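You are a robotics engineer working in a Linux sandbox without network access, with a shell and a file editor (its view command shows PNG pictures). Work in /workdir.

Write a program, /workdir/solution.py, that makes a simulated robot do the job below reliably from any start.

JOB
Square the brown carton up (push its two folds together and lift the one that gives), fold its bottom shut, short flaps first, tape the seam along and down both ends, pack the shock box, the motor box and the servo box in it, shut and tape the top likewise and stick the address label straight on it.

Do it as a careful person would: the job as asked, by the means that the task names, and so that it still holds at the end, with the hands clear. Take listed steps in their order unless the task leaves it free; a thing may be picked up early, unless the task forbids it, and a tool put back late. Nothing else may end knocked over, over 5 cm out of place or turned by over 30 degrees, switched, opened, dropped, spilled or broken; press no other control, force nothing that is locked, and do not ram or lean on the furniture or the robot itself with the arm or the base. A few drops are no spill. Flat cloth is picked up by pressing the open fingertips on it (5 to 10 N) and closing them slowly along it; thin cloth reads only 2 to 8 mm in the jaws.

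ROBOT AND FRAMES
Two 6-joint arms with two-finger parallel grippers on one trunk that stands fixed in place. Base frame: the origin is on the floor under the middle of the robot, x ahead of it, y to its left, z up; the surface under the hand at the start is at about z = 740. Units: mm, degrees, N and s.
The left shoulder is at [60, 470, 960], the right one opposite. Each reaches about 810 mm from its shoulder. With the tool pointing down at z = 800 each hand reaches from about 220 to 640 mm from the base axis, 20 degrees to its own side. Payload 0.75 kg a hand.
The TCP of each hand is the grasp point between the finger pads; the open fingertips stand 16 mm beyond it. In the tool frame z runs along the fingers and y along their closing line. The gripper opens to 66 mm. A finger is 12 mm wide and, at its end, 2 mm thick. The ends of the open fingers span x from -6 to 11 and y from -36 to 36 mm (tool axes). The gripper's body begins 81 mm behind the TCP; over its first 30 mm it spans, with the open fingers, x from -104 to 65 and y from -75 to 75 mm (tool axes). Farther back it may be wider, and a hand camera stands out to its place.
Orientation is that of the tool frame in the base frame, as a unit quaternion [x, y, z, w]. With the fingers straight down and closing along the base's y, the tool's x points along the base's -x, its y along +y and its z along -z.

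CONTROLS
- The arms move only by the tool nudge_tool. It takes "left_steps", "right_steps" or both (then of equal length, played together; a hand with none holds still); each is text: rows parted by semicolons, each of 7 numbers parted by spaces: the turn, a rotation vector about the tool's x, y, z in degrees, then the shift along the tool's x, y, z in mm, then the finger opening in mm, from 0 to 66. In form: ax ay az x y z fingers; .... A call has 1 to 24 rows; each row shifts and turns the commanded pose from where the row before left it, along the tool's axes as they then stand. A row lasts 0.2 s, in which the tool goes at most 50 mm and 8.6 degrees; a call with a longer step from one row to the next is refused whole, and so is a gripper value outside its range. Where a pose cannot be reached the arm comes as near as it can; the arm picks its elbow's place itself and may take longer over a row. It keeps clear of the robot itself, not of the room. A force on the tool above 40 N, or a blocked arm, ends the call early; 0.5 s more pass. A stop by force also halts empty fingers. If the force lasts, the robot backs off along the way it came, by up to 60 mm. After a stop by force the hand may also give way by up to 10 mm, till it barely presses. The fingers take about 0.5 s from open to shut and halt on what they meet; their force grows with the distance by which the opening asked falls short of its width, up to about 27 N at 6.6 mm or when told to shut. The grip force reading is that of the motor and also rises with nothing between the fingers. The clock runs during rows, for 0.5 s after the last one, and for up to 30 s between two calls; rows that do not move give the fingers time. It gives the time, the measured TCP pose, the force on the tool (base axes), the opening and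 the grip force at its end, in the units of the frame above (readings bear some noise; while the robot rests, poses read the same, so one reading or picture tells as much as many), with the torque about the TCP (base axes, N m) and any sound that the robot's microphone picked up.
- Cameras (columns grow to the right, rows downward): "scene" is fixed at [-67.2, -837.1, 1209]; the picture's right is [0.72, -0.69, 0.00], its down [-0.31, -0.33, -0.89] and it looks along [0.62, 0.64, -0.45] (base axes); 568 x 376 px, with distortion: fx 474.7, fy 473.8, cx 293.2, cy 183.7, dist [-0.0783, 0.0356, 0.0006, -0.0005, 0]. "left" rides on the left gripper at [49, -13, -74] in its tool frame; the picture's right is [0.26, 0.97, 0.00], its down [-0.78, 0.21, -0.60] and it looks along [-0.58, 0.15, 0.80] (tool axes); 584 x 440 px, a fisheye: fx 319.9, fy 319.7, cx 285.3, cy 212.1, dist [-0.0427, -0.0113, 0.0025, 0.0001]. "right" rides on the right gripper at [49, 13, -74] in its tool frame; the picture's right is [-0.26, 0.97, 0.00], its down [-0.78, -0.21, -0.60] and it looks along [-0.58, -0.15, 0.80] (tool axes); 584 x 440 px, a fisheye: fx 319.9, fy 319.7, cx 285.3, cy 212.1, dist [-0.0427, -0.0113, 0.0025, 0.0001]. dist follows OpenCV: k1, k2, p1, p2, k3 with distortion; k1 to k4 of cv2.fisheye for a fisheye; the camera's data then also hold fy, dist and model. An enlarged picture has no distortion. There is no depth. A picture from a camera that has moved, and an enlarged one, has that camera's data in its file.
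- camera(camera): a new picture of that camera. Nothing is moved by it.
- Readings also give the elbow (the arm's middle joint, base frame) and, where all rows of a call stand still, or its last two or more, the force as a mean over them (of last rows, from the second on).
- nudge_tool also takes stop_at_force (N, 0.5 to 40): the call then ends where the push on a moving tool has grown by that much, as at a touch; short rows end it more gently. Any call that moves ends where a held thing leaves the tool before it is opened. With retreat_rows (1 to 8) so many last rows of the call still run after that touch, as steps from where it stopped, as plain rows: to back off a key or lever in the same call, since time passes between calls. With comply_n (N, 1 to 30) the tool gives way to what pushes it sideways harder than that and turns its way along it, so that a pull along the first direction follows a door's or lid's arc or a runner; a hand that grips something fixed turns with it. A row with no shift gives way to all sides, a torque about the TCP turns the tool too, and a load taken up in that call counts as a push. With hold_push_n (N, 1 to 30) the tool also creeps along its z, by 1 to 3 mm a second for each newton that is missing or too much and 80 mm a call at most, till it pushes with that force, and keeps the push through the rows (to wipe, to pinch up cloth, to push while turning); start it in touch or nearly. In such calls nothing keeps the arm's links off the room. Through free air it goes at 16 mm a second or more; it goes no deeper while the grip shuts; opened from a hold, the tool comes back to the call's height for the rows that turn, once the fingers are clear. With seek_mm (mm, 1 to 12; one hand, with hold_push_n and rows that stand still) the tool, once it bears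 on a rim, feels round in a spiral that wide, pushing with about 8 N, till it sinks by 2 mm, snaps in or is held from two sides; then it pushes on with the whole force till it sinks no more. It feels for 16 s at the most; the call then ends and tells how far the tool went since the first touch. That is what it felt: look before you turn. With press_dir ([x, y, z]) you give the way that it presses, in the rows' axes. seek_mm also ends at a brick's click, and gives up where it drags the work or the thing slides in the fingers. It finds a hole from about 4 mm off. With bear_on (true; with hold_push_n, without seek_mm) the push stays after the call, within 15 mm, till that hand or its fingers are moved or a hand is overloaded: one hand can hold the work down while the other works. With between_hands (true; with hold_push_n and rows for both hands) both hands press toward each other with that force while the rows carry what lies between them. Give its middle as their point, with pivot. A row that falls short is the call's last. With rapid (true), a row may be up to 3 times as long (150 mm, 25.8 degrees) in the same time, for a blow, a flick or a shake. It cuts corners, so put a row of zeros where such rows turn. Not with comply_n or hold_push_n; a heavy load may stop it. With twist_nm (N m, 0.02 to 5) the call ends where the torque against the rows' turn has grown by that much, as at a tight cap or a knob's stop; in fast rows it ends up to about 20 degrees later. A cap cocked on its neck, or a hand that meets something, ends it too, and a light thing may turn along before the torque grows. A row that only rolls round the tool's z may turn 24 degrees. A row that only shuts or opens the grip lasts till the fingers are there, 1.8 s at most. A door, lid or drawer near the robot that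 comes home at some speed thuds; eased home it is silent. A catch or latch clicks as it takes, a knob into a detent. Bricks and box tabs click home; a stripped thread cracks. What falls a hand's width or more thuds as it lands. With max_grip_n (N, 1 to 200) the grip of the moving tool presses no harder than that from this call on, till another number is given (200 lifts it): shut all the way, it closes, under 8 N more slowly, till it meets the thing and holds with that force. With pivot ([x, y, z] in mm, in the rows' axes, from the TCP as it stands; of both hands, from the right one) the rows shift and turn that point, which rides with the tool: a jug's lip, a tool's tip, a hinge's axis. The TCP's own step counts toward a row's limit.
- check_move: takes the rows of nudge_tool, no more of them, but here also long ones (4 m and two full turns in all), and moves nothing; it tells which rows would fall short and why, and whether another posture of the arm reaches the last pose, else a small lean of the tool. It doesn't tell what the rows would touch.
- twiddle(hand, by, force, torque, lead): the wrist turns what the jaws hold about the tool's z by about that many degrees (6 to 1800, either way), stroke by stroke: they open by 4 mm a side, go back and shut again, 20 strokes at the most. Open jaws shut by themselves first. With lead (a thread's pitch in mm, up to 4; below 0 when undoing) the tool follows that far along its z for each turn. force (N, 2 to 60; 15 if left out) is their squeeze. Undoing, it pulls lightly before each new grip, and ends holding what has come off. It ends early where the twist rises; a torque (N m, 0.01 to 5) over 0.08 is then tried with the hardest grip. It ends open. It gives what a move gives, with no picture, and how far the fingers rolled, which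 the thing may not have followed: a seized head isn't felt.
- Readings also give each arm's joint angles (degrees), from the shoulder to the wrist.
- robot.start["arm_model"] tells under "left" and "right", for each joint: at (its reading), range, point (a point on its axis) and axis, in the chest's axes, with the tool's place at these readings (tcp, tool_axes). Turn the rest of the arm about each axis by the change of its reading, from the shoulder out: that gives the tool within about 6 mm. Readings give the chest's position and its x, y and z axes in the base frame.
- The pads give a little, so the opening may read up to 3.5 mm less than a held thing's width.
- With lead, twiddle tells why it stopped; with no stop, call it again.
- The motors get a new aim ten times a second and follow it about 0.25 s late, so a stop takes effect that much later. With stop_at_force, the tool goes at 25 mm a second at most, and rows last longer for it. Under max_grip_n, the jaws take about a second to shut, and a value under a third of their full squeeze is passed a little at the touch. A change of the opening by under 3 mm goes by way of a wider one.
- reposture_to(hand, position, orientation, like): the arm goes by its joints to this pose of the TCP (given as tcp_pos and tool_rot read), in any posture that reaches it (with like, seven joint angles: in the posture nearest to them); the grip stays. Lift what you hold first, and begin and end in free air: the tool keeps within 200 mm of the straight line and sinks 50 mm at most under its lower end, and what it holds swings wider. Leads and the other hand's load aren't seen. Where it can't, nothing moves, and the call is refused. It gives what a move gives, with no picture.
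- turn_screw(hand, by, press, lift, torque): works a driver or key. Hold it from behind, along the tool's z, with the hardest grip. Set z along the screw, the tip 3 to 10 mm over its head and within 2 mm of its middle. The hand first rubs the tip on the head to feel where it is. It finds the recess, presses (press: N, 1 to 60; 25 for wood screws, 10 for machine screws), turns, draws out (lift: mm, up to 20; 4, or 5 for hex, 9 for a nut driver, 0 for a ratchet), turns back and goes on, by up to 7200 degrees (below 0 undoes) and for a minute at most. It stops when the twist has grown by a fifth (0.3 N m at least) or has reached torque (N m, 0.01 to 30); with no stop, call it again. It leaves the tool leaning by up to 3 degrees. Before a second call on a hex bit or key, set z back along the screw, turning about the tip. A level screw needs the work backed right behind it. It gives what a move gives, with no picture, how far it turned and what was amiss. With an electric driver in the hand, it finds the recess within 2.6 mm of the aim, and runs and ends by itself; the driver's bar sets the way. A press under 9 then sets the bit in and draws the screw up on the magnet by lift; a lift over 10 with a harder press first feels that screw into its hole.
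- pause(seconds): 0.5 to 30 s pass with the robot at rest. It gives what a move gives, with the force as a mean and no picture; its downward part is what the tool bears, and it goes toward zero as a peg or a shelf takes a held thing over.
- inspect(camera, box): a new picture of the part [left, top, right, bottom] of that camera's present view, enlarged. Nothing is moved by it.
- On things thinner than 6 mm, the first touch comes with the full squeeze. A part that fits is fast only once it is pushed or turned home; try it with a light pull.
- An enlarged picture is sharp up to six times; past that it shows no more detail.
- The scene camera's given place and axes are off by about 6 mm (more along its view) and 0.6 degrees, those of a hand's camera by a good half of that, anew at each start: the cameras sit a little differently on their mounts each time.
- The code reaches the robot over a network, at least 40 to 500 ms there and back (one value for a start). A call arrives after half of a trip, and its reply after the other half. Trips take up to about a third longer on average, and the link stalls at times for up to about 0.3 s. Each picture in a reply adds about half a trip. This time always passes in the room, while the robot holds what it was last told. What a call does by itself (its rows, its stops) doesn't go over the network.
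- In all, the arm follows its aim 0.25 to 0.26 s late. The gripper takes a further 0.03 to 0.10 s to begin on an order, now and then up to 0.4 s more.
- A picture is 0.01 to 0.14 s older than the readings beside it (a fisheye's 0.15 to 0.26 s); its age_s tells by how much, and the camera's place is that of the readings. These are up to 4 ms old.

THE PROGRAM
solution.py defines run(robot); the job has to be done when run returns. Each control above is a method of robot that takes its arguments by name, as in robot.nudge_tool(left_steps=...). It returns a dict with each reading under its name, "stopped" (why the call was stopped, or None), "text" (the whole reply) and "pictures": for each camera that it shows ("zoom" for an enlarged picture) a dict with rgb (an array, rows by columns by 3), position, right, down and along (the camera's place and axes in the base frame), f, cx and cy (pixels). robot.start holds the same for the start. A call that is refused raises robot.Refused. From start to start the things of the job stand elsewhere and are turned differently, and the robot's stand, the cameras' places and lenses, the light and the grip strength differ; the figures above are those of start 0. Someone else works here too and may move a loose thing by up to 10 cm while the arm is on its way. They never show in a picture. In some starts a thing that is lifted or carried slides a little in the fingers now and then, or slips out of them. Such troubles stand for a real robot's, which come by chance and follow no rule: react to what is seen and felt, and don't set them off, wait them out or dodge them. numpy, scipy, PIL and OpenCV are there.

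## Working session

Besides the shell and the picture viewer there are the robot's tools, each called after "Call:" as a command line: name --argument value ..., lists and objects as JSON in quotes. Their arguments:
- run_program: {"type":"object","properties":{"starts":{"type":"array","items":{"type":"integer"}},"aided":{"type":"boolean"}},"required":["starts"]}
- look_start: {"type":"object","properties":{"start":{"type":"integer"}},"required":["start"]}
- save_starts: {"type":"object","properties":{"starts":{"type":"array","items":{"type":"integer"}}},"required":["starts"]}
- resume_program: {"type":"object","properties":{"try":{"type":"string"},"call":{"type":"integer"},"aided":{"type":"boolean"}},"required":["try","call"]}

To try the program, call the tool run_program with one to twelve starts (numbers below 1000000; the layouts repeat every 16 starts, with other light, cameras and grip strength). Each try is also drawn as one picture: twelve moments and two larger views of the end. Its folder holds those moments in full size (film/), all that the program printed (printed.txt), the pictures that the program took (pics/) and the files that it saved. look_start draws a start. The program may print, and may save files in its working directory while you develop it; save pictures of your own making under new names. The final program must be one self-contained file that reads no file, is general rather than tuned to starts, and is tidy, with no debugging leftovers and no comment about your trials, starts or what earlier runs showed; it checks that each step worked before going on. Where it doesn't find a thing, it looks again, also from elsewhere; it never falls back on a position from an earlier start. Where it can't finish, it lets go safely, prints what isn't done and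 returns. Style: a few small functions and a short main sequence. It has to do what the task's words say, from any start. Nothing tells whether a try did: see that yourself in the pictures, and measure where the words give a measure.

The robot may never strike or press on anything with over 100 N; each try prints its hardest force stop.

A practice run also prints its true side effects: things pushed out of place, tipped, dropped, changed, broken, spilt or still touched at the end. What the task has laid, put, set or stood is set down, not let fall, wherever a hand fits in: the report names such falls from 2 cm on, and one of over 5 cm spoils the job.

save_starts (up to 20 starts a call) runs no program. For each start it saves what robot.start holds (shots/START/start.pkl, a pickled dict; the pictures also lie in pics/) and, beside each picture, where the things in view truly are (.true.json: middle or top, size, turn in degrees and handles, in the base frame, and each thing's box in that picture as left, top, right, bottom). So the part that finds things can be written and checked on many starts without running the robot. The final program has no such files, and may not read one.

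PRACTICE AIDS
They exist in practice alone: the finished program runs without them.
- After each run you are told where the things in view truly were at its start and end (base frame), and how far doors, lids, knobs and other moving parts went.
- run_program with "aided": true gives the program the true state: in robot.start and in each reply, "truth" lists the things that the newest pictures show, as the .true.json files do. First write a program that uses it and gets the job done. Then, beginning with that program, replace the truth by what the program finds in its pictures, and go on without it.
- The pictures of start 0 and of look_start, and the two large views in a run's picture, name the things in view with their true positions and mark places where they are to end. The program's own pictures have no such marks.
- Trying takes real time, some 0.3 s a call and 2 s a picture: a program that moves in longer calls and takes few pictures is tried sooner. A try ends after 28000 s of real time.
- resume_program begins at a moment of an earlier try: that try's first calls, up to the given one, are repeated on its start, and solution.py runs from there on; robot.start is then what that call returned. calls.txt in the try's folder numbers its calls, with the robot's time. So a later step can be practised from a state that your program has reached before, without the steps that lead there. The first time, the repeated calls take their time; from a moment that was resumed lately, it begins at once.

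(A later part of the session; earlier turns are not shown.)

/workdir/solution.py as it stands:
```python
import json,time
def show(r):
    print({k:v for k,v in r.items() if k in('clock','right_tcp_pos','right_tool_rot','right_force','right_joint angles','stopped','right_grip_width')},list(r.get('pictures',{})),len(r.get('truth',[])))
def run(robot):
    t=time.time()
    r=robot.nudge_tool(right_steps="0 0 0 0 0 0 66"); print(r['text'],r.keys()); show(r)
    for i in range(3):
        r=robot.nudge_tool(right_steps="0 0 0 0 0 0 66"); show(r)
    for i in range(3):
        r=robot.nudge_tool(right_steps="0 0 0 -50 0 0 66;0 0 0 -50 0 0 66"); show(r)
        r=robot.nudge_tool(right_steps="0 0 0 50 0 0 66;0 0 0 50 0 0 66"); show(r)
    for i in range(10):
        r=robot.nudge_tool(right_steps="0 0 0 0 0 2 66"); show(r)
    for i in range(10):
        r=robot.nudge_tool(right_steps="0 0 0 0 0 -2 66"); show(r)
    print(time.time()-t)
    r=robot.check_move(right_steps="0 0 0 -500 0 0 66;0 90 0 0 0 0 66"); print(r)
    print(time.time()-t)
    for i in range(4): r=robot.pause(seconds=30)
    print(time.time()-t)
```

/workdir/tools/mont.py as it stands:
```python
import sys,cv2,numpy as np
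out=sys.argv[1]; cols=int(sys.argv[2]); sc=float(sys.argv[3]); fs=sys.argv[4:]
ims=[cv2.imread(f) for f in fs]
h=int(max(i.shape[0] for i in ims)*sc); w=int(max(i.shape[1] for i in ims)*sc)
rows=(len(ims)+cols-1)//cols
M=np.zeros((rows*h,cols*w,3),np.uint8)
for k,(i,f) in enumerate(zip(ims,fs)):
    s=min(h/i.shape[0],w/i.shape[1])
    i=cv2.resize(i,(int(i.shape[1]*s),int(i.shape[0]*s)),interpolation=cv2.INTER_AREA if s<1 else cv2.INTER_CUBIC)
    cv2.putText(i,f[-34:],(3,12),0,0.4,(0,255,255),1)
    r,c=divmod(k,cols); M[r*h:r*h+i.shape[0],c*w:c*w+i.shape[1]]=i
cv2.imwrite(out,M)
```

```bash
cd /workdir; pip list 2>/dev/null | head -40; python3 --version; cat > tools/cam0.py <<'E'
import json,pickle,numpy as np,cv2,itertools
from scipy.spatial.transform import Rotation as Rot
from scipy.optimize import least_squares
def proj(c,R,p,P):
    q=(P-p)@R
    if c['model']=='fisheye':
        r=np.hypot(q[:,0],q[:,1]); th=np.arctan2(r,q[:,2]); k=c['dist']
        td=th*(1+k[0]*th**2+k[1]*th**4+k[2]*th**6+k[3]*th**8); xy=q[:,:2]*(td/r)[:,None]
    else:
        xy=q[:,:2]/q[:,2:]; r2=(xy**2).sum(1)[:,None];k=c['dist']; xy=xy*(1+k[0]*r2+k[1]*r2**2)
    return xy*[c['f'],c['fy']]+[c['cx'],c['cy']]
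np.set_printoptions(precision=1,suppress=True,linewidth=200)
for s in range(16):
    d=pickle.load(open(f'shots/{s}/start.pkl','rb'))
    for cam in ['left']:
        c=d['pictures'][cam]; R=np.array([c['right'],c['down'],c['along']]).T; p=np.array(c['position'])
        obs=[]
        for t in json.load(open(f'shots/{s}/pics/000_{cam}.true.json'))['things']:
            if 'box' in t and t['name'] in('shock box','motor box','servo box','label feeder','spares board'):
                P=np.array(list(itertools.product([-.5,.5],repeat=3)))*t['size']
                P=Rot.from_euler('z',t['yaw'],degrees=True).apply(P)+t['centre']; obs.append((P,t['box']))
        def res(x):
            R2=Rot.from_rotvec(x[:3],degrees=True).as_matrix()@R
            return np.concatenate([np.r_[(u:=proj(c,R2,p+x[3:],P)).min(0),u.max(0)]-b for P,b in obs])
        o=least_squares(res,np.zeros(6),loss='soft_l1')
        tcp=np.array(d[cam+'_tcp_pos']); e=Rot.from_rotvec(o.x[:3],degrees=True).apply(tcp-p)+p+o.x[3:]-tcp
        print(s,cam,len(obs),'rot',o.x[:3],'cam',o.x[3:],'tcp',e,'rms',o.fun.std().round(1),c['rgb'].shape,c['f'],d['pictures']['scene']['rgb'].shape,d['pictures']['scene']['f'],np.array(d['pictures']['scene']['position']))
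E
python3 tools/cam0.py
```

```text
Python 3.13.15
0 left 5 rot [ 4.6 -7.7 -2.3] cam [-41.2 -12.9 -29.4] tcp [-31.1  -9.4 -21.1] rms 14.0 (440, 584, 3) 319.9 (376, 568, 3) 474.7 [ -67.2 -837.1 1209. ]
1 left 5 rot [ 4.2 -6.8 -1.6] cam [-36.8 -12.8 -26.8] tcp [-28.1  -9.2 -19.4] rms 6.6 (440, 584, 3) 319.9 (376, 568, 3) 465.8 [-212.   486.9 1221.9]
2 left 5 rot [ 5.5 -2.  -6.4] cam [-13.9  -3.4 -18.8] tcp [ -9.7  -1.9 -15.7] rms 4.6 (440, 584, 3) 319.9 (376, 568, 3) 418.5 [ 123.   645.7 1239.2]
3 left 5 rot [-0.6 -1.8 -1.7] cam [ -7.8 -13.7  -4.2] tcp [ -5.2 -15.9  -2.8] rms 5.9 (440, 584, 3) 319.9 (376, 568, 3) 392.5 [ 226.6   79.2 1712.8]
4 left 5 rot [ 0.8 -0.2 -1.3] cam [-37.4 -12.3  -4.9] tcp [-36.9 -12.3  -4.6] rms 3.5 (440, 584, 3) 319.9 (376, 568, 3) 474.7 [  88.7 1036.8 1418.4]
5 left 5 rot [ 2.  -4.2  0.2] cam [-11.3 -11.3  -9.5] tcp [-6.  -8.6 -5.2] rms 1.7 (440, 584, 3) 319.9 (376, 568, 3) 474.7 [ 328.5  711.5 1126.4]
6 left 5 rot [ 8.3 -1.9  3.6] cam [-12.8 -42.7 -23.6] tcp [-11.7 -29.2 -19.1] rms 4.1 (440, 584, 3) 319.9 (376, 568, 3) 444.1 [-134.3  491.4 1117.1]
7 left 5 rot [ 4.2 -7.1 -2.9] cam [-47.4 -33.6 -30.6] tcp [-37.9 -31.1 -23. ] rms 4.3 (440, 584, 3) 319.9 (376, 568, 3) 408.3 [ 308.5 -165.2 1799.8]
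8 left 5 rot [ 2.3 -2.8  1.4] cam [  0.1 -14.5  -8.8] tcp [  3.2 -10.4  -5.8] rms 4.0 (440, 584, 3) 319.9 (376, 568, 3) 448.0 [ 284.  -211.1 1746.4]
9 left 5 rot [ 1.8 -2.9 -3.5] cam [-13.9  -9.7 -16.1] tcp [ -9.5 -10.4 -13.1] rms 2.0 (440, 584, 3) 319.9 (376, 568, 3) 374.5 [ 278.4  102.7 1739.4]
10 left 5 rot [ 1.7 -7.7 -2.4] cam [-16.    4.7 -17.6] tcp [ -5.9   4.6 -10.1] rms 3.3 (440, 584, 3) 319.9 (376, 568, 3) 373.6 [ 307.5  -89.4 1797.2]
11 left 4 rot [-2.9 -1.  -2. ] cam [-10.   20.8 -10.9] tcp [ -8.3  15.5 -10.6] rms 0.9 (440, 584, 3) 319.9 (376, 568, 3) 450.6 [ -97.4  432.5 1146.9]
12 left 5 rot [1.7 1.6 3.5] cam [-5.9 -3.9  5.4] tcp [-8.9  1.1  4.6] rms 1.3 (440, 584, 3) 319.9 (376, 568, 3) 450.5 [ 259.3 -466.4 1699.4]
13 left 5 rot [ 1.3 -3.9  0.7] cam [-20.3 -22.4 -21.5] tcp [-15.6 -20.1 -17.7] rms 3.5 (440, 584, 3) 319.9 (376, 568, 3) 388.3 [ 181.9  -37.5 1714.7]
14 left 5 rot [ 1.4 -1.1 -0.8] cam [-22.8 -21.7 -30.1] tcp [-21.2 -20.6 -28.8] rms 7.0 (440, 584, 3) 319.9 (376, 568, 3) 323.6 [ 358.    74.8 1798.2]
15 left 4 rot [-2.7 -2.1 -5.2] cam [-7.3 10.9 -7.4] tcp [-3.8  3.  -6. ] rms 1.2 (440, 584, 3) 319.9 (376, 568, 3) 392.7 [ 352.1 -281.8 1761. ]
```

```bash
cd /workdir; mkdir -p src; cat > src/lib0.py <<'E'
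import json, time, pickle
import cv2
import numpy as np
from scipy.spatial.transform import Rotation as Rot
np.set_printoptions(precision=1, suppress=True, linewidth=200)
X, Y, Z = np.eye(3)
L, R_ = "left", "right"
def unit(v): return np.asarray(v, float) / np.linalg.norm(v)
def turn(axis, deg): return Rot.from_rotvec(unit(axis) * deg, degrees=True).as_matrix()
def rotvec(R): return Rot.from_matrix(R).as_rotvec(degrees=True)
def aim(z, x=None, y=None):
    z = unit(z)
    if y is None: y = unit(np.cross(z, x))
    else: y = unit(y - z * (y @ z))
    return np.column_stack([np.cross(y, z), y, z])
DOWN = aim(-Z, x=-X)

class Rig:
    def __init__(s, robot):
        s.robot = robot; s.r = robot.start; s.log = []; s.truth = {}
        if "left_tcp_pos" not in s.r: s.r = robot.pause(seconds=0.5)
        s.cmd = {h: s.pose(h) for h in (L, R_)}
        s.grip = {h: (0 if s.r[h + "_grasp_force"] > 8 else min(66, max(0, s.r[h + "_grip_width"]))) for h in (L, R_)}
        s.note(robot.start)
    def note(s, r):
        if r.get("pictures"):
            for t in r.get("truth", []): s.truth[t["name"].replace("brown carton ", "")] = t
    def pose(s, h): return np.array(s.r[h + "_tcp_pos"], float), Rot.from_quat(s.r[h + "_tool_rot"]).as_matrix()
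    def force(s, h): return np.array(s.r[h + "_force"])
    def move(s, left=None, right=None, v=40, w=8, quiet=False, **opts):
        paths = {h: (p if isinstance(p, list) else [p]) for h, p in ((L, left), (R_, right)) if p is not None}
        n = max(len(p) for p in paths.values())
        cur = {h: (*s.cmd[h], s.grip[h]) for h in paths}
        seq = []
        for k in range(n):
            tgt = {}
            for h, p in paths.items():
                q = tuple(p[min(k, len(p) - 1)]) + (None, None)
                tgt[h] = tuple(cur[h][i] if q[i] is None else q[i] for i in range(3))
            m = max(1, *[int(np.ceil(max(np.linalg.norm(tgt[h][0] - cur[h][0]) / v, np.linalg.norm(rotvec(cur[h][1].T @ tgt[h][1])) / w) - 1e-6)) for h in paths])
            for i in range(1, m + 1):
                seq.append({h: (cur[h][0] + (tgt[h][0] - cur[h][0]) * i / m, cur[h][1] @ Rot.from_rotvec(rotvec(cur[h][1].T @ tgt[h][1]) * i / m, degrees=True).as_matrix(), tgt[h][2]) for h in paths})
            cur = tgt
        for k in range(0, len(seq), 24):
            args = {}
            for h in paths:
                p, R = s.cmd[h]; rows = []
                for st in seq[k:k + 24]:
                    p2, R2, g = st[h]
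                    rows.append(" ".join(f"{x:.3f}" for x in [*rotvec(R.T @ R2), *(R.T @ (p2 - p)), g])); p, R = p2, R2
                args[h + "_steps"] = ";".join(rows); s.cmd[h] = (p, R); s.grip[h] = g
            s.r = s.robot.nudge_tool(**args, **opts)
            s.log.append((dict(s.cmd), {k: v for k, v in s.r.items() if k not in ("pictures", "truth")}, opts, list(paths)))
            if not quiet or s.r["stopped"]: s.show(paths)
            if s.r["stopped"] or "hold_push_n" in opts:
                for h in paths: s.cmd[h] = s.pose(h)
                break
        return s.r["stopped"]
    def show(s, hs=(L, R_)):
        extra = [l for l in s.r["text"].split("\n") if not l.startswith(("left_", "right_", "chest", "clock", "left joints", "right joints"))]
        for h in hs:
            p, R = s.pose(h)
            print(f"{s.r['clock']:.0f}s {h[0]} p{p} e{p - s.cmd[h][0]} r{rotvec(R @ s.cmd[h][1].T)} F{s.force(h)} g{s.r[h + '_grip_width']}/{s.r[h + '_grasp_force']} q{np.round(np.delete(s.r[h + '_joint angles'], 2)).astype(int)}", *extra); extra = []
    def pic(s, cam="scene", tell=True):
        r = s.robot.camera(camera=cam); s.note(r)
        s.log.append(("pic", cam, r.get("truth"), {k: v for k, v in s.r.items() if k not in ("pictures", "truth")}))
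        if tell: s.tell(r)
        return r["pictures"][cam]
    def zoom(s, P, half=200, cam="scene"):
        c = s.scene = getattr(s, "scene", None) or s.robot.start.get("pictures", {}).get("scene") or s.robot.camera(camera="scene")["pictures"]["scene"]
        q = np.array([c["right"], c["down"], c["along"]]) @ (P - np.array(c["position"]))
        u, v, k = c["cx"] + c["f"] * q[0] / q[2], c["cy"] + c["f"] * q[1] / q[2], c["f"] * half / q[2]
        box = [max(0, u - 1.5 * k), max(0, v - k), min(568, u + 1.5 * k), min(376, v + k)]
        r = s.robot.inspect(camera=cam, box=[int(b) for b in box]); s.note(r); s.tell(r)
    def tell(s, r):
        out = []
        for t in sorted(r.get("truth", []), key=lambda t: t["name"]):
            n = t["name"].replace("brown carton ", "")
            if "now" in t: out.append("".join(w[0] for w in n.split()) + f"={t['now']:.0f}")
            elif n in ("brown carton", "red tape gun") or "tape" in n: out.append(f"{n}{t.get('centre')} y{t.get('yaw')} t{t.get('tilt')}")
            elif n == "inside": out.append(f"in{t.get('top')}")
        print("   T:", *out)
    def save(s): pickle.dump(s.log, open("log.pkl", "wb"))

def run(robot):
    g = Rig(robot)
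    try: main(g)
    finally: g.save(); print("." * 3000)
E
cat > src/e1.py <<'E'
def main(g):
    T=g.truth
    c=np.array(T['brown carton']['centre']); c[2]=740
    u=-turn(Z,T['brown carton']['yaw'])@X; a=np.cross(u,Z)
    RL=aim(-Z,x=-u); RR=aim(-Z+0.2*u,x=-u)
    pl=c+u*(105+20)+Z*16; pr=c-u*(255+20)+Z*16
    g.move((pl+Z*150,RL,60),(pr+Z*150,RR,60))
    g.zoom(pr+Z*220,130); g.zoom(pl+Z*220,130)
    g.move((pl+Z*25,),(pr+Z*25,))
    g.move(left=(pl-Z*25,),v=4,stop_at_force=6)
    g.move(left=(None,))
    g.move(right=(pr-Z*25,),v=4,stop_at_force=6)
    g.move(right=(None,))
    g.zoom(c-u*75+Z*50)
    zl=g.pose(L)[0][2];zr=g.pose(R_)[0][2]
    pl[2]=zl+2;pr[2]=zr+3
    for d in (8,14,20,24):
        g.move((pl-u*d,RL),(pr+u*d,RR),v=5)
        g.zoom(c-u*75+Z*50)
    p0=pr+u*24
    for A in ([5,10],[15,20,25,30],[40,50,60],[70,80,90]):
        g.move(right=[(p0+u*150*(1-np.cos(t))+Z*(150*np.sin(t)-min(30,t*30)),) for t in np.radians(A)],v=8)
        g.zoom(c-u*75+Z*50)
    g.move(right=(g.cmd[R_][0]-u*160,),v=15)
    g.zoom(c-u*75+Z*50)
E
cat src/lib0.py src/e1.py > solution.py
```

```text
(no output)
```

Call:
run_program --starts '[0]' --aided true

```text
start 0: the program ran to its end; ended at 34 s after 27 calls; force stops 0; side effects: none; picture: runs/005_start0/film.png
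truly, at the start (base frame, mm): brown carton middle [462.0, -292.0, 742.0], turned -91.0 degrees; shock box middle [380.0, 93.0, 758.0], turned -168.0 degrees; brown carton inside top [417.0, -292.0, 818.0], turned -91.0 degrees; motor box middle [304.0, 158.0, 767.0], turned -168.0 degrees; servo box middle [418.0, 183.0, 762.0], turned -168.0 degrees; address label middle [492.0, -67.0, 815.0], turned -84.0 degrees; spares board middle [361.0, 132.0, 743.0], turned -168.0 degrees; brown carton left bottom flap middle [377.0, -261.0, 748.0], turned to 0.0 degrees (shut 90.0, open 0.0); brown carton front bottom flap middle [373.0, -291.0, 742.0], turned to 0.0 degrees (shut 90.0, open 0.0); brown carton left wall middle [462.0, -262.0, 748.0], turned to 2.0 degrees (shut 90.0, open 0.0); brown carton back bottom flap middle [371.0, -441.0, 751.0], turned to 0.0 degrees (shut 90.0, open 0.0); label feeder middle [518.0, -64.0, 777.0], turned -84.0 degrees; brown carton back wall middle [459.0, -442.0, 751.0], turned to 178.0 degrees (shut 90.0, open 0.0); brown carton right bottom flap middle [374.0, -471.0, 744.0], turned to -0.0 degrees (shut 90.0, open 0.0); brown carton left top flap middle [547.0, -264.0, 748.0], turned to 0.0 degrees (shut 90.0, open 0.0); brown carton right wall middle [459.0, -473.0, 744.0], turned to 2.0 degrees (shut 90.0, open 0.0)
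truly, at the end (base frame, mm): brown carton middle [462.0, -292.0, 742.0], turned -91.0 degrees; shock box middle [380.0, 93.0, 758.0], turned -168.0 degrees; brown carton inside top [417.0, -292.0, 818.0], turned -91.0 degrees; motor box middle [304.0, 158.0, 767.0], turned -168.0 degrees; servo box middle [418.0, 183.0, 762.0], turned -168.0 degrees; address label middle [492.0, -67.0, 815.0], turned -84.0 degrees; spares board middle [361.0, 132.0, 743.0], turned -168.0 degrees; label feeder middle [518.0, -64.0, 777.0], turned -84.0 degrees; brown carton back bottom flap middle [371.0, -441.0, 751.0], turned to 0.0 degrees (shut 90.0, open 0.0); brown carton back wall middle [459.0, -442.0, 751.0], turned to 178.0 degrees (shut 90.0, open 0.0); brown carton right bottom flap middle [374.0, -471.0, 744.0], turned to -0.0 degrees (shut 90.0, open 0.0); brown carton right wall middle [459.0, -473.0, 744.0], turned to 2.0 degrees (shut 90.0, open 0.0); brown carton front bottom flap middle [373.0, -291.0, 742.0], turned to 0.0 degrees (shut 90.0, open 0.0); brown carton left bottom flap middle [377.0, -261.0, 748.0], turned to 0.0 degrees (shut 90.0, open 0.0); brown carton left wall middle [462.0, -262.0, 748.0], turned to 2.0 degrees (shut 90.0, open 0.0); brown carton back top flap middle [548.0, -444.0, 751.0], turned to 0.0 degrees (shut 90.0, open 0.0)
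truly, parts that move: brown carton left bottom flap turns from 90 (shut) to 0 (open) degrees: 0 at the start, 0 to 0 on the way, 0 at the end; brown carton front bottom flap turns from 90 (shut) to 0 (open) degrees: 0 at the start, 0 to 0 on the way, 0 at the end; brown carton left wall turns from 90 (shut) to 0 (open) degrees: 2 at the start, 2 to 2 on the way, 2 at the end; brown carton back bottom flap turns from 90 (shut) to 0 (open) degrees: 0 at the start, 0 to 0 on the way, 0 at the end; brown carton back wall turns from 90 (shut) to 0 (open) degrees: 178 at the start, 178 to 178 on the way, 178 at the end; brown carton right bottom flap turns from 90 (shut) to 0 (open) degrees: -0 at the start, -0 to -0 on the way, -0 at the end; brown carton left top flap turns from 90 (shut) to 0 (open) degrees: 0 at the start, 0 to 0 on the way, 0 at the end; brown carton right wall turns from 90 (shut) to 0 (open) degrees: 2 at the start, 2 to 2 on the way, 2 at the end
..........................................................................................................................................................................................................................................................................................................................................................................................................................................................................................................................................................................................................................................................................................................................................................................................................................................................................................................................................................................................................................................................................................................................................................................................................................................................................................................................................................................................................................................................................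.........................................................................................................................................................................................................................................................................................................................................................................................................................................................................................................................................................................................................................................................................................................................................................................................................................................................................................................................................................................................................................................................................................................................
```

```bash
cd /workdir; cat > tools/last.sh <<'E'
#!/bin/bash
# usage: last.sh [cols] [scale] [dir]
d=${3:-$(ls -d runs/* | sort | tail -1)}; echo $d; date
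grep -v '^\.\.\.\.' $d/printed.txt | cut -c1-330
fs=$(ls $d/pics/*.png | grep -v '/000_')
[ -n "$fs" ] && python3 tools/mont.py tmp/m.jpg ${1:-4} ${2:-0.7} $fs
E
chmod +x tools/last.sh; tools/last.sh
```

```text
runs/005_start0
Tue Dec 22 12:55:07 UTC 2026
1s l p[379.6  -4.  955.7] e[-84.6 163.   49.7] r[ -0.2   0.5 -65.8] F[-2.9  4.9  0. ] g60.2/0.0 q[ 56  58  15   0 108  79] left hand out of reach, approached as far as the arm can: row 4 (row 4: the arm is stretched; short by 18.0 mm and 6.0 degrees)
1s r p[ 393.8 -394.6  959.3] e[-63.4 172.4  53.3] r[ -6.3   6.2 -59. ] F[3.9 0.5 1.1] g60.2/0.1 q[ 11  -1 111   3  68 -20]
   T: brown carton[462.0, -292.0, 742.0] y-91.0 t0 bbf=0 btf=0 bw=178 fbf=0 in[417.0, -292.0, 818.0] lbf=0 lw=2 rbf=-0 rw=2
   T: brown carton[462.0, -292.0, 742.0] y-91.0 t0 bbf=0 btf=0 bw=178 fbf=0 in[417.0, -292.0, 818.0] lbf=0 lw=2 rbf=-0 rw=2
4s l p[378.5  -4.9 836.2] e[-85.7 162.1  55.2] r[ -0.3   0.  -65.8] F[ 0.6 -2.   1.9] g60.2/0.0 q[56 54 47  0 79 79]
4s r p[ 379.1 -399.   841.5] e[-78.1 168.   60.5] r[ -5.8   5.6 -58.8] F[0.  0.6 1.9] g60.2/0.1 q[ 11   8 126   4  43 -22]
7s l p[378.3  -5.9 785.7] e[-85.9 161.1  54.7] r[ -0.3   0.1 -65.7] F[ 1.3 -1.1  2. ] g60.2/0.2 q[56 57 49  0 73 79]
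8s l p[378.2  -5.8 785.4] e[-86.  161.2  54.4] r[ -0.3   0.1 -65.7] F[ 1.1 -2.   1.8] g60.2/0.0 q[56 57 49  0 73 79]
11s r p[ 372.3 -402.1  791.7] e[-84.9 164.9  60.7] r[ -5.8   5.6 -58.9] F[ 0.5 -0.1  3. ] g60.2/0.1 q[ 10  15 130   6  33 -24]
12s r p[ 372.1 -402.1  791.5] e[-85.1 164.9  60.5] r[ -5.8   5.6 -58.9] F[0.1 0.2 3.2] g60.2/0.0 q[ 10  15 130   6  33 -24]
   T: brown carton[462.0, -292.0, 742.0] y-91.0 t0 bbf=0 btf=0 bw=178 fbf=0 in[417.0, -292.0, 818.0] lbf=0 lw=2 rbf=-0 rw=2
16s l p[367.   -2.5 817. ] e[-97.  172.5  30.9] r[  0.8   2.3 -65.7] F[ 0.  -0.2 -4.1] g60.2/0.0 q[57 55 48  0 79 80]
16s r p[ 381.  -397.1  843.8] e[-76.3 161.9  49.3] r[ -6.8   7.  -59. ] F[ 1.  -0.9 -4. ] g60.2/0.1 q[ 11   9 124   4  46 -22]
   T: brown carton[462.0, -292.0, 742.0] y-91.0 t0 bbf=0 btf=0 bw=178 fbf=0 in[417.0, -292.0, 818.0] lbf=0 lw=2 rbf=-0 rw=2
17s l p[362.2  -6.5 818.8] e[-101.7  174.5   32.7] r[  0.6   2.1 -65.8] F[ 3.7 -5.9 -3. ] g60.2/0.0 q[58 55 48  0 79 81]
17s r p[ 388.1 -394.9  848. ] e[-69.3 158.1  53.5] r[ -6.2   6.4 -59.1] F[-2.7 -1.1 -0.4] g60.2/0.0 q[ 11   9 123   4  46 -22]
   T: brown carton[462.0, -292.0, 742.0] y-91.0 t0 bbf=0 btf=0 bw=178 fbf=0 in[417.0, -292.0, 818.0] lbf=0 lw=2 rbf=-0 rw=2
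18s l p[357.9  -9.7 822. ] e[-105.9  177.3   35.9] r[  0.6   1.8 -65.8] F[  7.5 -12.   -2. ] g60.2/0.0 q[58 54 48  0 79 81]
18s r p[ 393.6 -391.8  849.5] e[-63.9 155.2  55. ] r[ -5.9   6.2 -59.1] F[-3.8 -1.5  0.5] g60.2/0.0 q[ 11   9 122   4  46 -21]
   T: brown carton[462.0, -292.0, 742.0] y-91.0 t0 bbf=0 btf=0 bw=178 fbf=0 in[417.0, -292.0, 818.0] lbf=0 lw=2 rbf=-0 rw=2
19s l p[353.7 -11.6 821.6] e[-110.1  179.4   35.5] r[  0.6   2.  -65.8] F[  7.  -11.3  -2.2] g60.2/0.1 q[58 54 49  0 79 82]
19s r p[ 398.1 -389.9  848.2] e[-59.5 153.1  53.7] r[ -5.8   6.1 -59.3] F[-3.6 -0.6  0.1] g60.2/0.1 q[ 12  10 121   4  46 -21]
   T: brown carton[462.0, -292.0, 742.0] y-91.0 t0 bbf=0 btf=0 bw=178 fbf=0 in[417.0, -292.0, 818.0] lbf=0 lw=2 rbf=-0 rw=2
21s r p[ 400.  -388.4  861.1] e[-57.7 152.3  45.8] r[ -6.8   7.  -59.2] F[ 0.8  0.1 -3.9] g60.2/0.1 q[ 12  10 118   4  51 -20]
   T: brown carton[462.0, -292.0, 742.0] y-91.0 t0 bbf=0 btf=0 bw=178 fbf=0 in[417.0, -292.0, 818.0] lbf=0 lw=2 rbf=-0 rw=2
24s r p[ 422.2 -377.8  898.6] e[-35.8 145.1  44.8] r[ -6.5   6.8 -59.1] F[-0.9  0.  -2.2] g60.2/0.0 q[ 13   9 111   4  58 -19]
   T: brown carton[462.0, -292.0, 742.0] y-91.0 t0 bbf=0 btf=0 bw=178 fbf=0 in[417.0, -292.0, 818.0] lbf=0 lw=2 rbf=-0 rw=2
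27s r p[ 475.6 -349.6  935.4] e[ 16.7 118.4  41. ] r[ -6.2   6.3 -59.1] F[-5.6 -1.4 -1.1] g60.2/0.0 q[ 15  16  93   3  68 -16]
   T: brown carton[462.0, -292.0, 742.0] y-91.0 t0 btf=0 bw=178 fbf=0 ftf=0 in[417.0, -292.0, 818.0] lbf=0 ltf=0 lw=2 rw=2
30s r p[ 543.4 -311.   943.7] e[83.2 82.  29.2] r[ -6.3   6.3 -59. ] F[-8.1 -2.5 -0.6] g60.2/0.1 q[ 17  30  68   3  79 -13]
   T: brown carton[462.0, -292.0, 742.0] y-91.0 t0 btf=0 bw=178 ftf=0 in[417.0, -292.0, 818.0] lbf=0 ltf=0 lw=2 rtf=-0
33s r p[ 407.4 -387.2  961.7] e[-50.  165.8  47.2] r[ -6.7   6.6 -59. ] F[5.  1.6 0.5] g60.2/0.1 q[ 12   2 108   3  69 -19]
   T: brown carton[462.0, -292.0, 742.0] y-91.0 t0 bbf=0 btf=0 bw=178 fbf=0 in[417.0, -292.0, 818.0] lbf=0 lw=2 rbf=-0 rw=2
```

View /workdir/tmp/m.jpg

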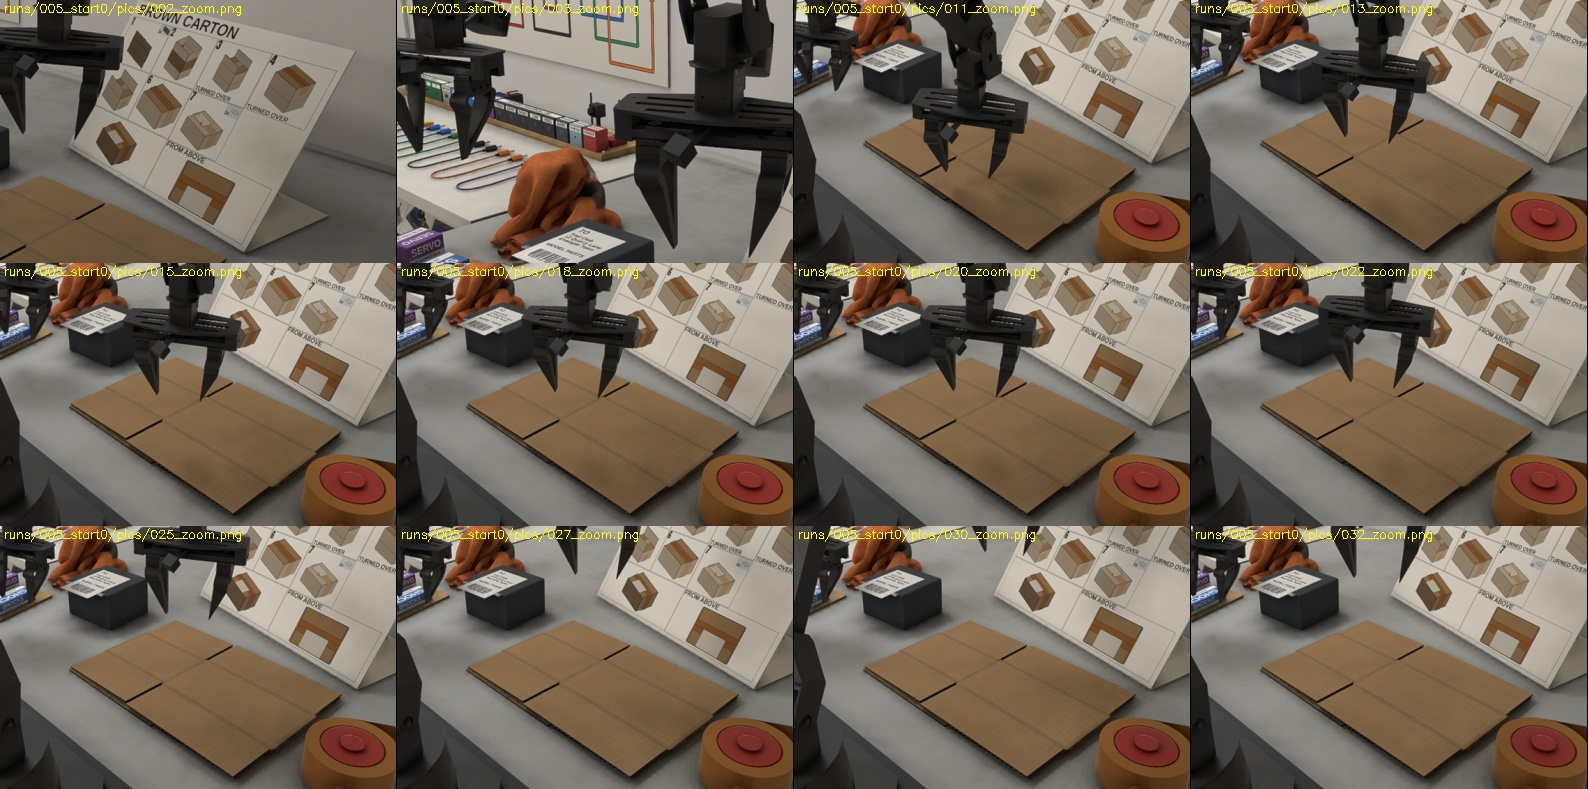

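```bash
cd /workdir; sed -i 's/print("\." \* 3000)/print(" " * 2100)/' src/lib0.py; sed -i "s/grep -v '^\\\\.\\\\.\\\\.\\\\.'/grep -v '^ *$'/" tools/last.sh; cat > tools/top.py <<'E'
import json,pickle,numpy as np,cv2
def proj(c,P):
    R=np.array([c['right'],c['down'],c['along']]).T; q=(P-c['position'])@R
    xy=q[:,:2]/q[:,2:]; r2=(xy**2).sum(1)[:,None];k=c.get('dist',[0,0]); xy=xy*(1+k[0]*r2+k[1]*r2**2)
    xy[q[:,2]<1]=9
    return xy*[c['f'],c.get('fy',c['f'])]+[c['cx'],c['cy']]
ims=[];S=3.0
for s in range(16):
    d=pickle.load(open(f'shots/{s}/start.pkl','rb')); c=d['pictures']['scene']
    xs,ys=np.meshgrid(np.arange(950,50,-S),np.arange(600,-850,-S),indexing='ij')
    uv=proj(c,np.c_[xs.ravel(),ys.ravel(),np.full(xs.size,740)]).reshape(*xs.shape,2).astype(np.float32)
    im=cv2.remap(c['rgb'][...,::-1],uv,None,cv2.INTER_LINEAR).copy()
    px=lambda x,y:(int((600-y)/S),int((950-x)/S))
    for y in (470,-470):
        for r in (580,780): cv2.circle(im,px(60,y),int(r/S),(0,255,0) if y>0 else (0,0,255),1)
    for x in range(100,1000,100):
        for y in range(-800,600,100): cv2.circle(im,px(x,y),2 if (y==0 or x==500) else 1,(255,255,0),-1)
    cv2.putText(im,str(s),(5,20),0,0.7,(0,255,255),2)
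    ims.append(im)
cv2.imwrite('tmp/m.jpg',np.vstack([np.hstack(ims[i:i+4]) for i in range(0,16,4)]))
E
python3 tools/top.py; cat tools/last.sh
```

```text
#!/bin/bash
# usage: last.sh [cols] [scale] [dir]
d=${3:-$(ls -d runs/* | sort | tail -1)}; echo $d; date
grep -v '^ *$' $d/printed.txt | cut -c1-330
fs=$(ls $d/pics/*.png | grep -v '/000_')
[ -n "$fs" ] && python3 tools/mont.py tmp/m.jpg ${1:-4} ${2:-0.7} $fs
```

View /workdir/tmp/m.jpg

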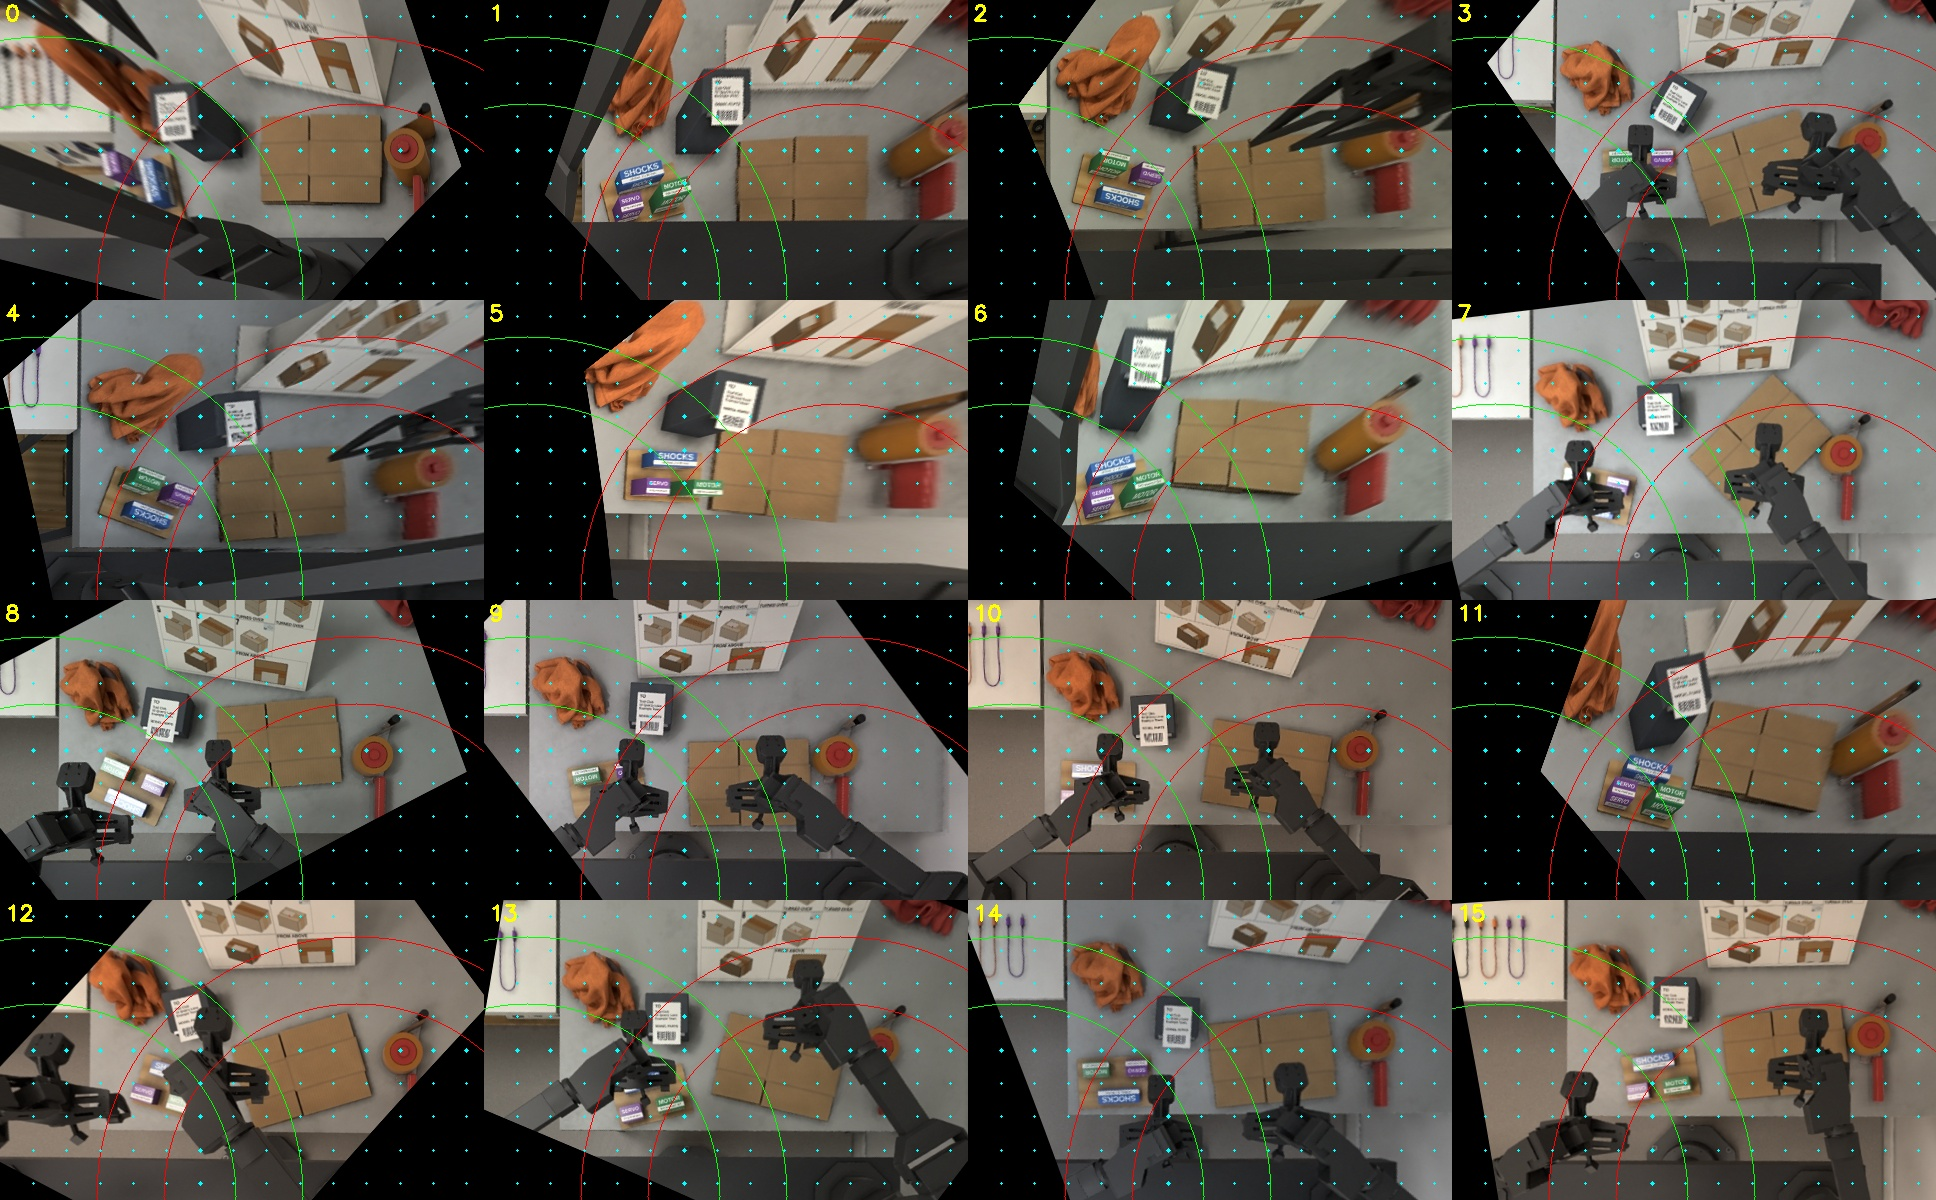

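```bash
cd /workdir; python3 - <<'E'
s=open('src/lib0.py').read()
s=s.replace('''
class Rig:''','''
SH = {L: np.array([60., 470, 960]), R_: np.array([60., -470, 960])}
SG = {L: -1, R_: 1}
R0 = np.column_stack([-Z, Y, X])
def fk(h, q):
    s = SG[h]; A = turn(Z, s * q[0]); B = A @ turn(Y, q[1]); C = B @ turn(Y, q[2] - 90)
    R = C @ turn(X, s * q[3]) @ turn(Y, q[4]) @ turn(X, s * q[5]) @ R0
    e = SH[h] + B @ [59.55, 0, 300]; w = e + C @ [300, 0, 0]
    return w + 200 * R[:, 2], R, e, w
def ik(h, p, R, flip=1):
    s = SG[h]; w = p - 200 * R[:, 2] - SH[h]; d = np.linalg.norm(w)
    if d > 605: return None
    q1 = np.degrees(np.arctan2(w[1], w[0]))
    el = np.degrees(np.arccos((d * d - 305.85 ** 2 - 300 ** 2) / (2 * 305.85 * 300)))
    q2 = 90 - np.degrees(np.arcsin(w[2] / d) + np.arccos((d * d + 305.85 ** 2 - 300 ** 2) / (2 * d * 305.85))) - 11.23
    q3 = el + 11.23
    a, b, c = Rot.from_matrix((turn(Z, q1) @ turn(Y, q2 + q3 - 90)).T @ R @ R0.T).as_euler("XYX", degrees=True)
    if flip < 0: a, b, c = (a + 360) % 360 - 180, -b, (c + 360) % 360 - 180
    return np.array([s * q1, q2, q3, s * a, b, s * c])
def reach(h, p, R): return np.linalg.norm(p - 200 * R[:, 2] - SH[h])
def lean(h, p, R, most=580):
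    ax = np.cross(R[:, 2], p - SH[h])
    for d in range(0, 90):
        if reach(h, p, turn(ax, d) @ R) < most: break
    return turn(ax, d) @ R

class Rig:''')
s=s.replace('''if not quiet or s.r["stopped"]: s.show(paths)
            if s.r["stopped"] or''','''if not quiet or s.r["stopped"] or "out of reach" in s.r["text"]: s.show(paths)
            if s.r["stopped"] or "out of reach" in s.r["text"] or''')
open('src/lib0.py','w').write(s)
E
cat > src/e1.py <<'E'
def main(g):
    T=g.truth
    c=np.array(T['brown carton']['centre']); c[2]=740
    u=-turn(Z,T['brown carton']['yaw'])@X; a=np.cross(u,Z)
    pl=c+u*(105+20)+Z*16; pr=c-u*(255+20)+Z*16
    RL=aim(-Z-0.75*u,x=-u); RR=aim(-Z+0.2*u,x=-u)
    print(reach(L,pl,RL),ik(L,pl,RL),ik(R_,pr,RR))
    g.move((g.cmd[L][0],RL,60),(pr+Z*150,RR,60))
    g.move((pl+Z*150,RL,60),(pr+Z*150,RR,60))
    g.move((pl+Z*25,),(pr+Z*25,))
    g.move(left=(pl-Z*25,),v=4,stop_at_force=6)
    g.move(left=(None,))
    g.move(right=(pr-Z*25,),v=4,stop_at_force=6)
    g.move(right=(None,))
    g.zoom(c-u*75+Z*50)
    zl=g.pose(L)[0][2];zr=g.pose(R_)[0][2]
    pl[2]=zl+2;pr[2]=zr+3
    for d in (12,20,26):
        g.move((pl-u*d,RL),(pr+u*d,RR),v=5)
        g.zoom(c-u*75+Z*50)
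    p0=pr+u*26
    for A in ([5,10],[15,20,25,30],[40,50,60],[70,80,90]):
        g.move(right=[(p0+u*150*(1-np.cos(t))+Z*(150*np.sin(t)-min(30,t*30)),) for t in np.radians(A)],v=8)
        g.zoom(c-u*75+Z*50)
    g.move(right=(g.cmd[R_][0]-u*160,),v=15)
    g.zoom(c-u*75+Z*50)
E
cat src/lib0.py src/e1.py > solution.py; python3 -c "
from solution import *
print(fk(L,[55.38,32.2,59.97,0.18,88.89,55.02])[0],fk(R_,[27.68,-1.09,105.38,0,76.56,27.56])[0]); p,R,_,_=fk(L,[55.38,32.2,59.97,20.18,88.89,55.02]); print(ik(L,p,R),ik(L,p,R,-1))"
```

```text
[347.1  53.  970.8] [ 362.5 -311.3  987.1]
[55.4 32.2 60.  20.2 88.9 55. ] [  55.4   32.2   60.  -159.8  -88.9 -125. ]
```

Call:
run_program --starts '[6]' --aided true

```text
start 6: the program ran to its end; ended at 36 s after 24 calls; force stops 0; side effects: none; picture: runs/006_start6/film.png
truly, at the start (base frame, mm): brown carton middle [503.0, -113.0, 742.0], turned -97.0 degrees; shock box middle [409.0, 196.0, 758.0], turned -77.0 degrees; brown carton inside top [459.0, -108.0, 818.0], turned -97.0 degrees; motor box middle [344.0, 120.0, 767.0], turned -77.0 degrees; servo box middle [319.0, 233.0, 762.0], turned -77.0 degrees; address label middle [585.0, 154.0, 815.0], turned -96.0 degrees; spares board middle [370.0, 177.0, 743.0], turned -77.0 degrees; brown carton left bottom flap middle [423.0, -73.0, 748.0], turned to 0.0 degrees (shut 90.0, open 0.0); brown carton front bottom flap middle [415.0, -103.0, 742.0], turned to 0.0 degrees (shut 90.0, open 0.0); brown carton back bottom flap middle [398.0, -252.0, 751.0], turned to 0.0 degrees (shut 90.0, open 0.0); brown carton left wall middle [507.0, -83.0, 748.0], turned to 2.0 degrees (shut 90.0, open 0.0); label feeder middle [611.0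, 151.0, 777.0], turned -96.0 degrees; brown carton right bottom flap middle [398.0, -282.0, 744.0], turned to -0.0 degrees (shut 90.0, open 0.0); brown carton back wall middle [486.0, -262.0, 751.0], turned to 178.0 degrees (shut 90.0, open 0.0); brown carton left top flap middle [591.0, -93.0, 748.0], turned to 0.0 degrees (shut 90.0, open 0.0); brown carton front top flap middle [592.0, -124.0, 742.0], turned to 0.0 degrees (shut 90.0, open 0.0)
truly, at the end (base frame, mm): brown carton middle [507.0, -104.0, 742.0], turned -98.0 degrees; shock box middle [409.0, 196.0, 758.0], turned -77.0 degrees; brown carton inside top [462.0, -98.0, 818.0], turned -98.0 degrees; motor box middle [344.0, 120.0, 767.0], turned -77.0 degrees; servo box middle [319.0, 233.0, 762.0], turned -77.0 degrees; address label middle [585.0, 154.0, 815.0], turned -96.0 degrees; brown carton left wall middle [511.0, -74.0, 748.0], turned to 2.0 degrees (shut 90.0, open 0.0); brown carton left top flap middle [595.0, -86.0, 748.0], turned to 0.0 degrees (shut 90.0, open 0.0); brown carton left bottom flap middle [426.0, -63.0, 748.0], turned to 0.0 degrees (shut 90.0, open 0.0); red tape gun middle [435.0, -467.0, 769.0], turned -4.0 degrees; brown carton front top flap middle [595.0, -116.0, 742.0], turned to 0.0 degrees (shut 90.0, open 0.0); brown carton front bottom flap middle [419.0, -92.0, 742.0], turned to 0.0 degrees (shut 90.0, open 0.0); brown carton right wall middle [482.0, -282.0, 744.0], turned to 2.0 degrees (shut 90.0, open 0.0); brown carton back wall middle [486.0, -252.0, 751.0], turned to 178.0 degrees (shut 90.0, open 0.0); brown carton right bottom flap middle [398.0, -271.0, 744.0], turned to -0.0 degrees (shut 90.0, open 0.0); brown carton right top flap middle [566.0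, -294.0, 744.0], turned to -0.0 degrees (shut 90.0, open 0.0)
truly, parts that move: brown carton left bottom flap turns from 90 (shut) to 0 (open) degrees: 0 at the start, 0 to 0 on the way, 0 at the end; brown carton front bottom flap turns from 90 (shut) to 0 (open) degrees: 0 at the start, 0 to 0 on the way, 0 at the end; brown carton back bottom flap turns from 90 (shut) to 0 (open) degrees: 0 at the start, 0 to 0 on the way, 0 at the end; brown carton left wall turns from 90 (shut) to 0 (open) degrees: 2 at the start, 2 to 2 on the way, 2 at the end; brown carton right bottom flap turns from 90 (shut) to 0 (open) degrees: -0 at the start, -0 to -0 on the way, -0 at the end; brown carton back wall turns from 90 (shut) to 0 (open) degrees: 178 at the start, 178 to 178 on the way, 178 at the end; brown carton left top flap turns from 90 (shut) to 0 (open) degrees: 0 at the start, 0 to 0 on the way, 0 at the end; brown carton front top flap turns from 90 (shut) to 0 (open) degrees: 0 at the start, 0 to 0 on the way, 0 at the end
07.0, -104.0, 742.0] y-98.0 t0 bbf=0 btf=0 bw=178 fbf=0 ftf=0 in[462.0, -98.0, 818.0] lbf=0 ltf=0 lw=2 rbf=-0
35s r p[ 470.  -369.7  876.1] e[-1.4  0.4 -5.7] r[-0.5  1.2 -0.3] F[ 6.3  1.1 -0.7] g60.0/0.0 q[  9  19 101  12  58 -80]
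   T: brown carton[507.0, -104.0, 742.0] y-98.0 t0 bbf=0 bw=178 fbf=0 ftf=0 in[462.0, -98.0, 818.0] lbf=0 ltf=0 lw=2 rbf=-0 red tape gun[435.0, -467.0, 769.0] y-4.0 t0
```

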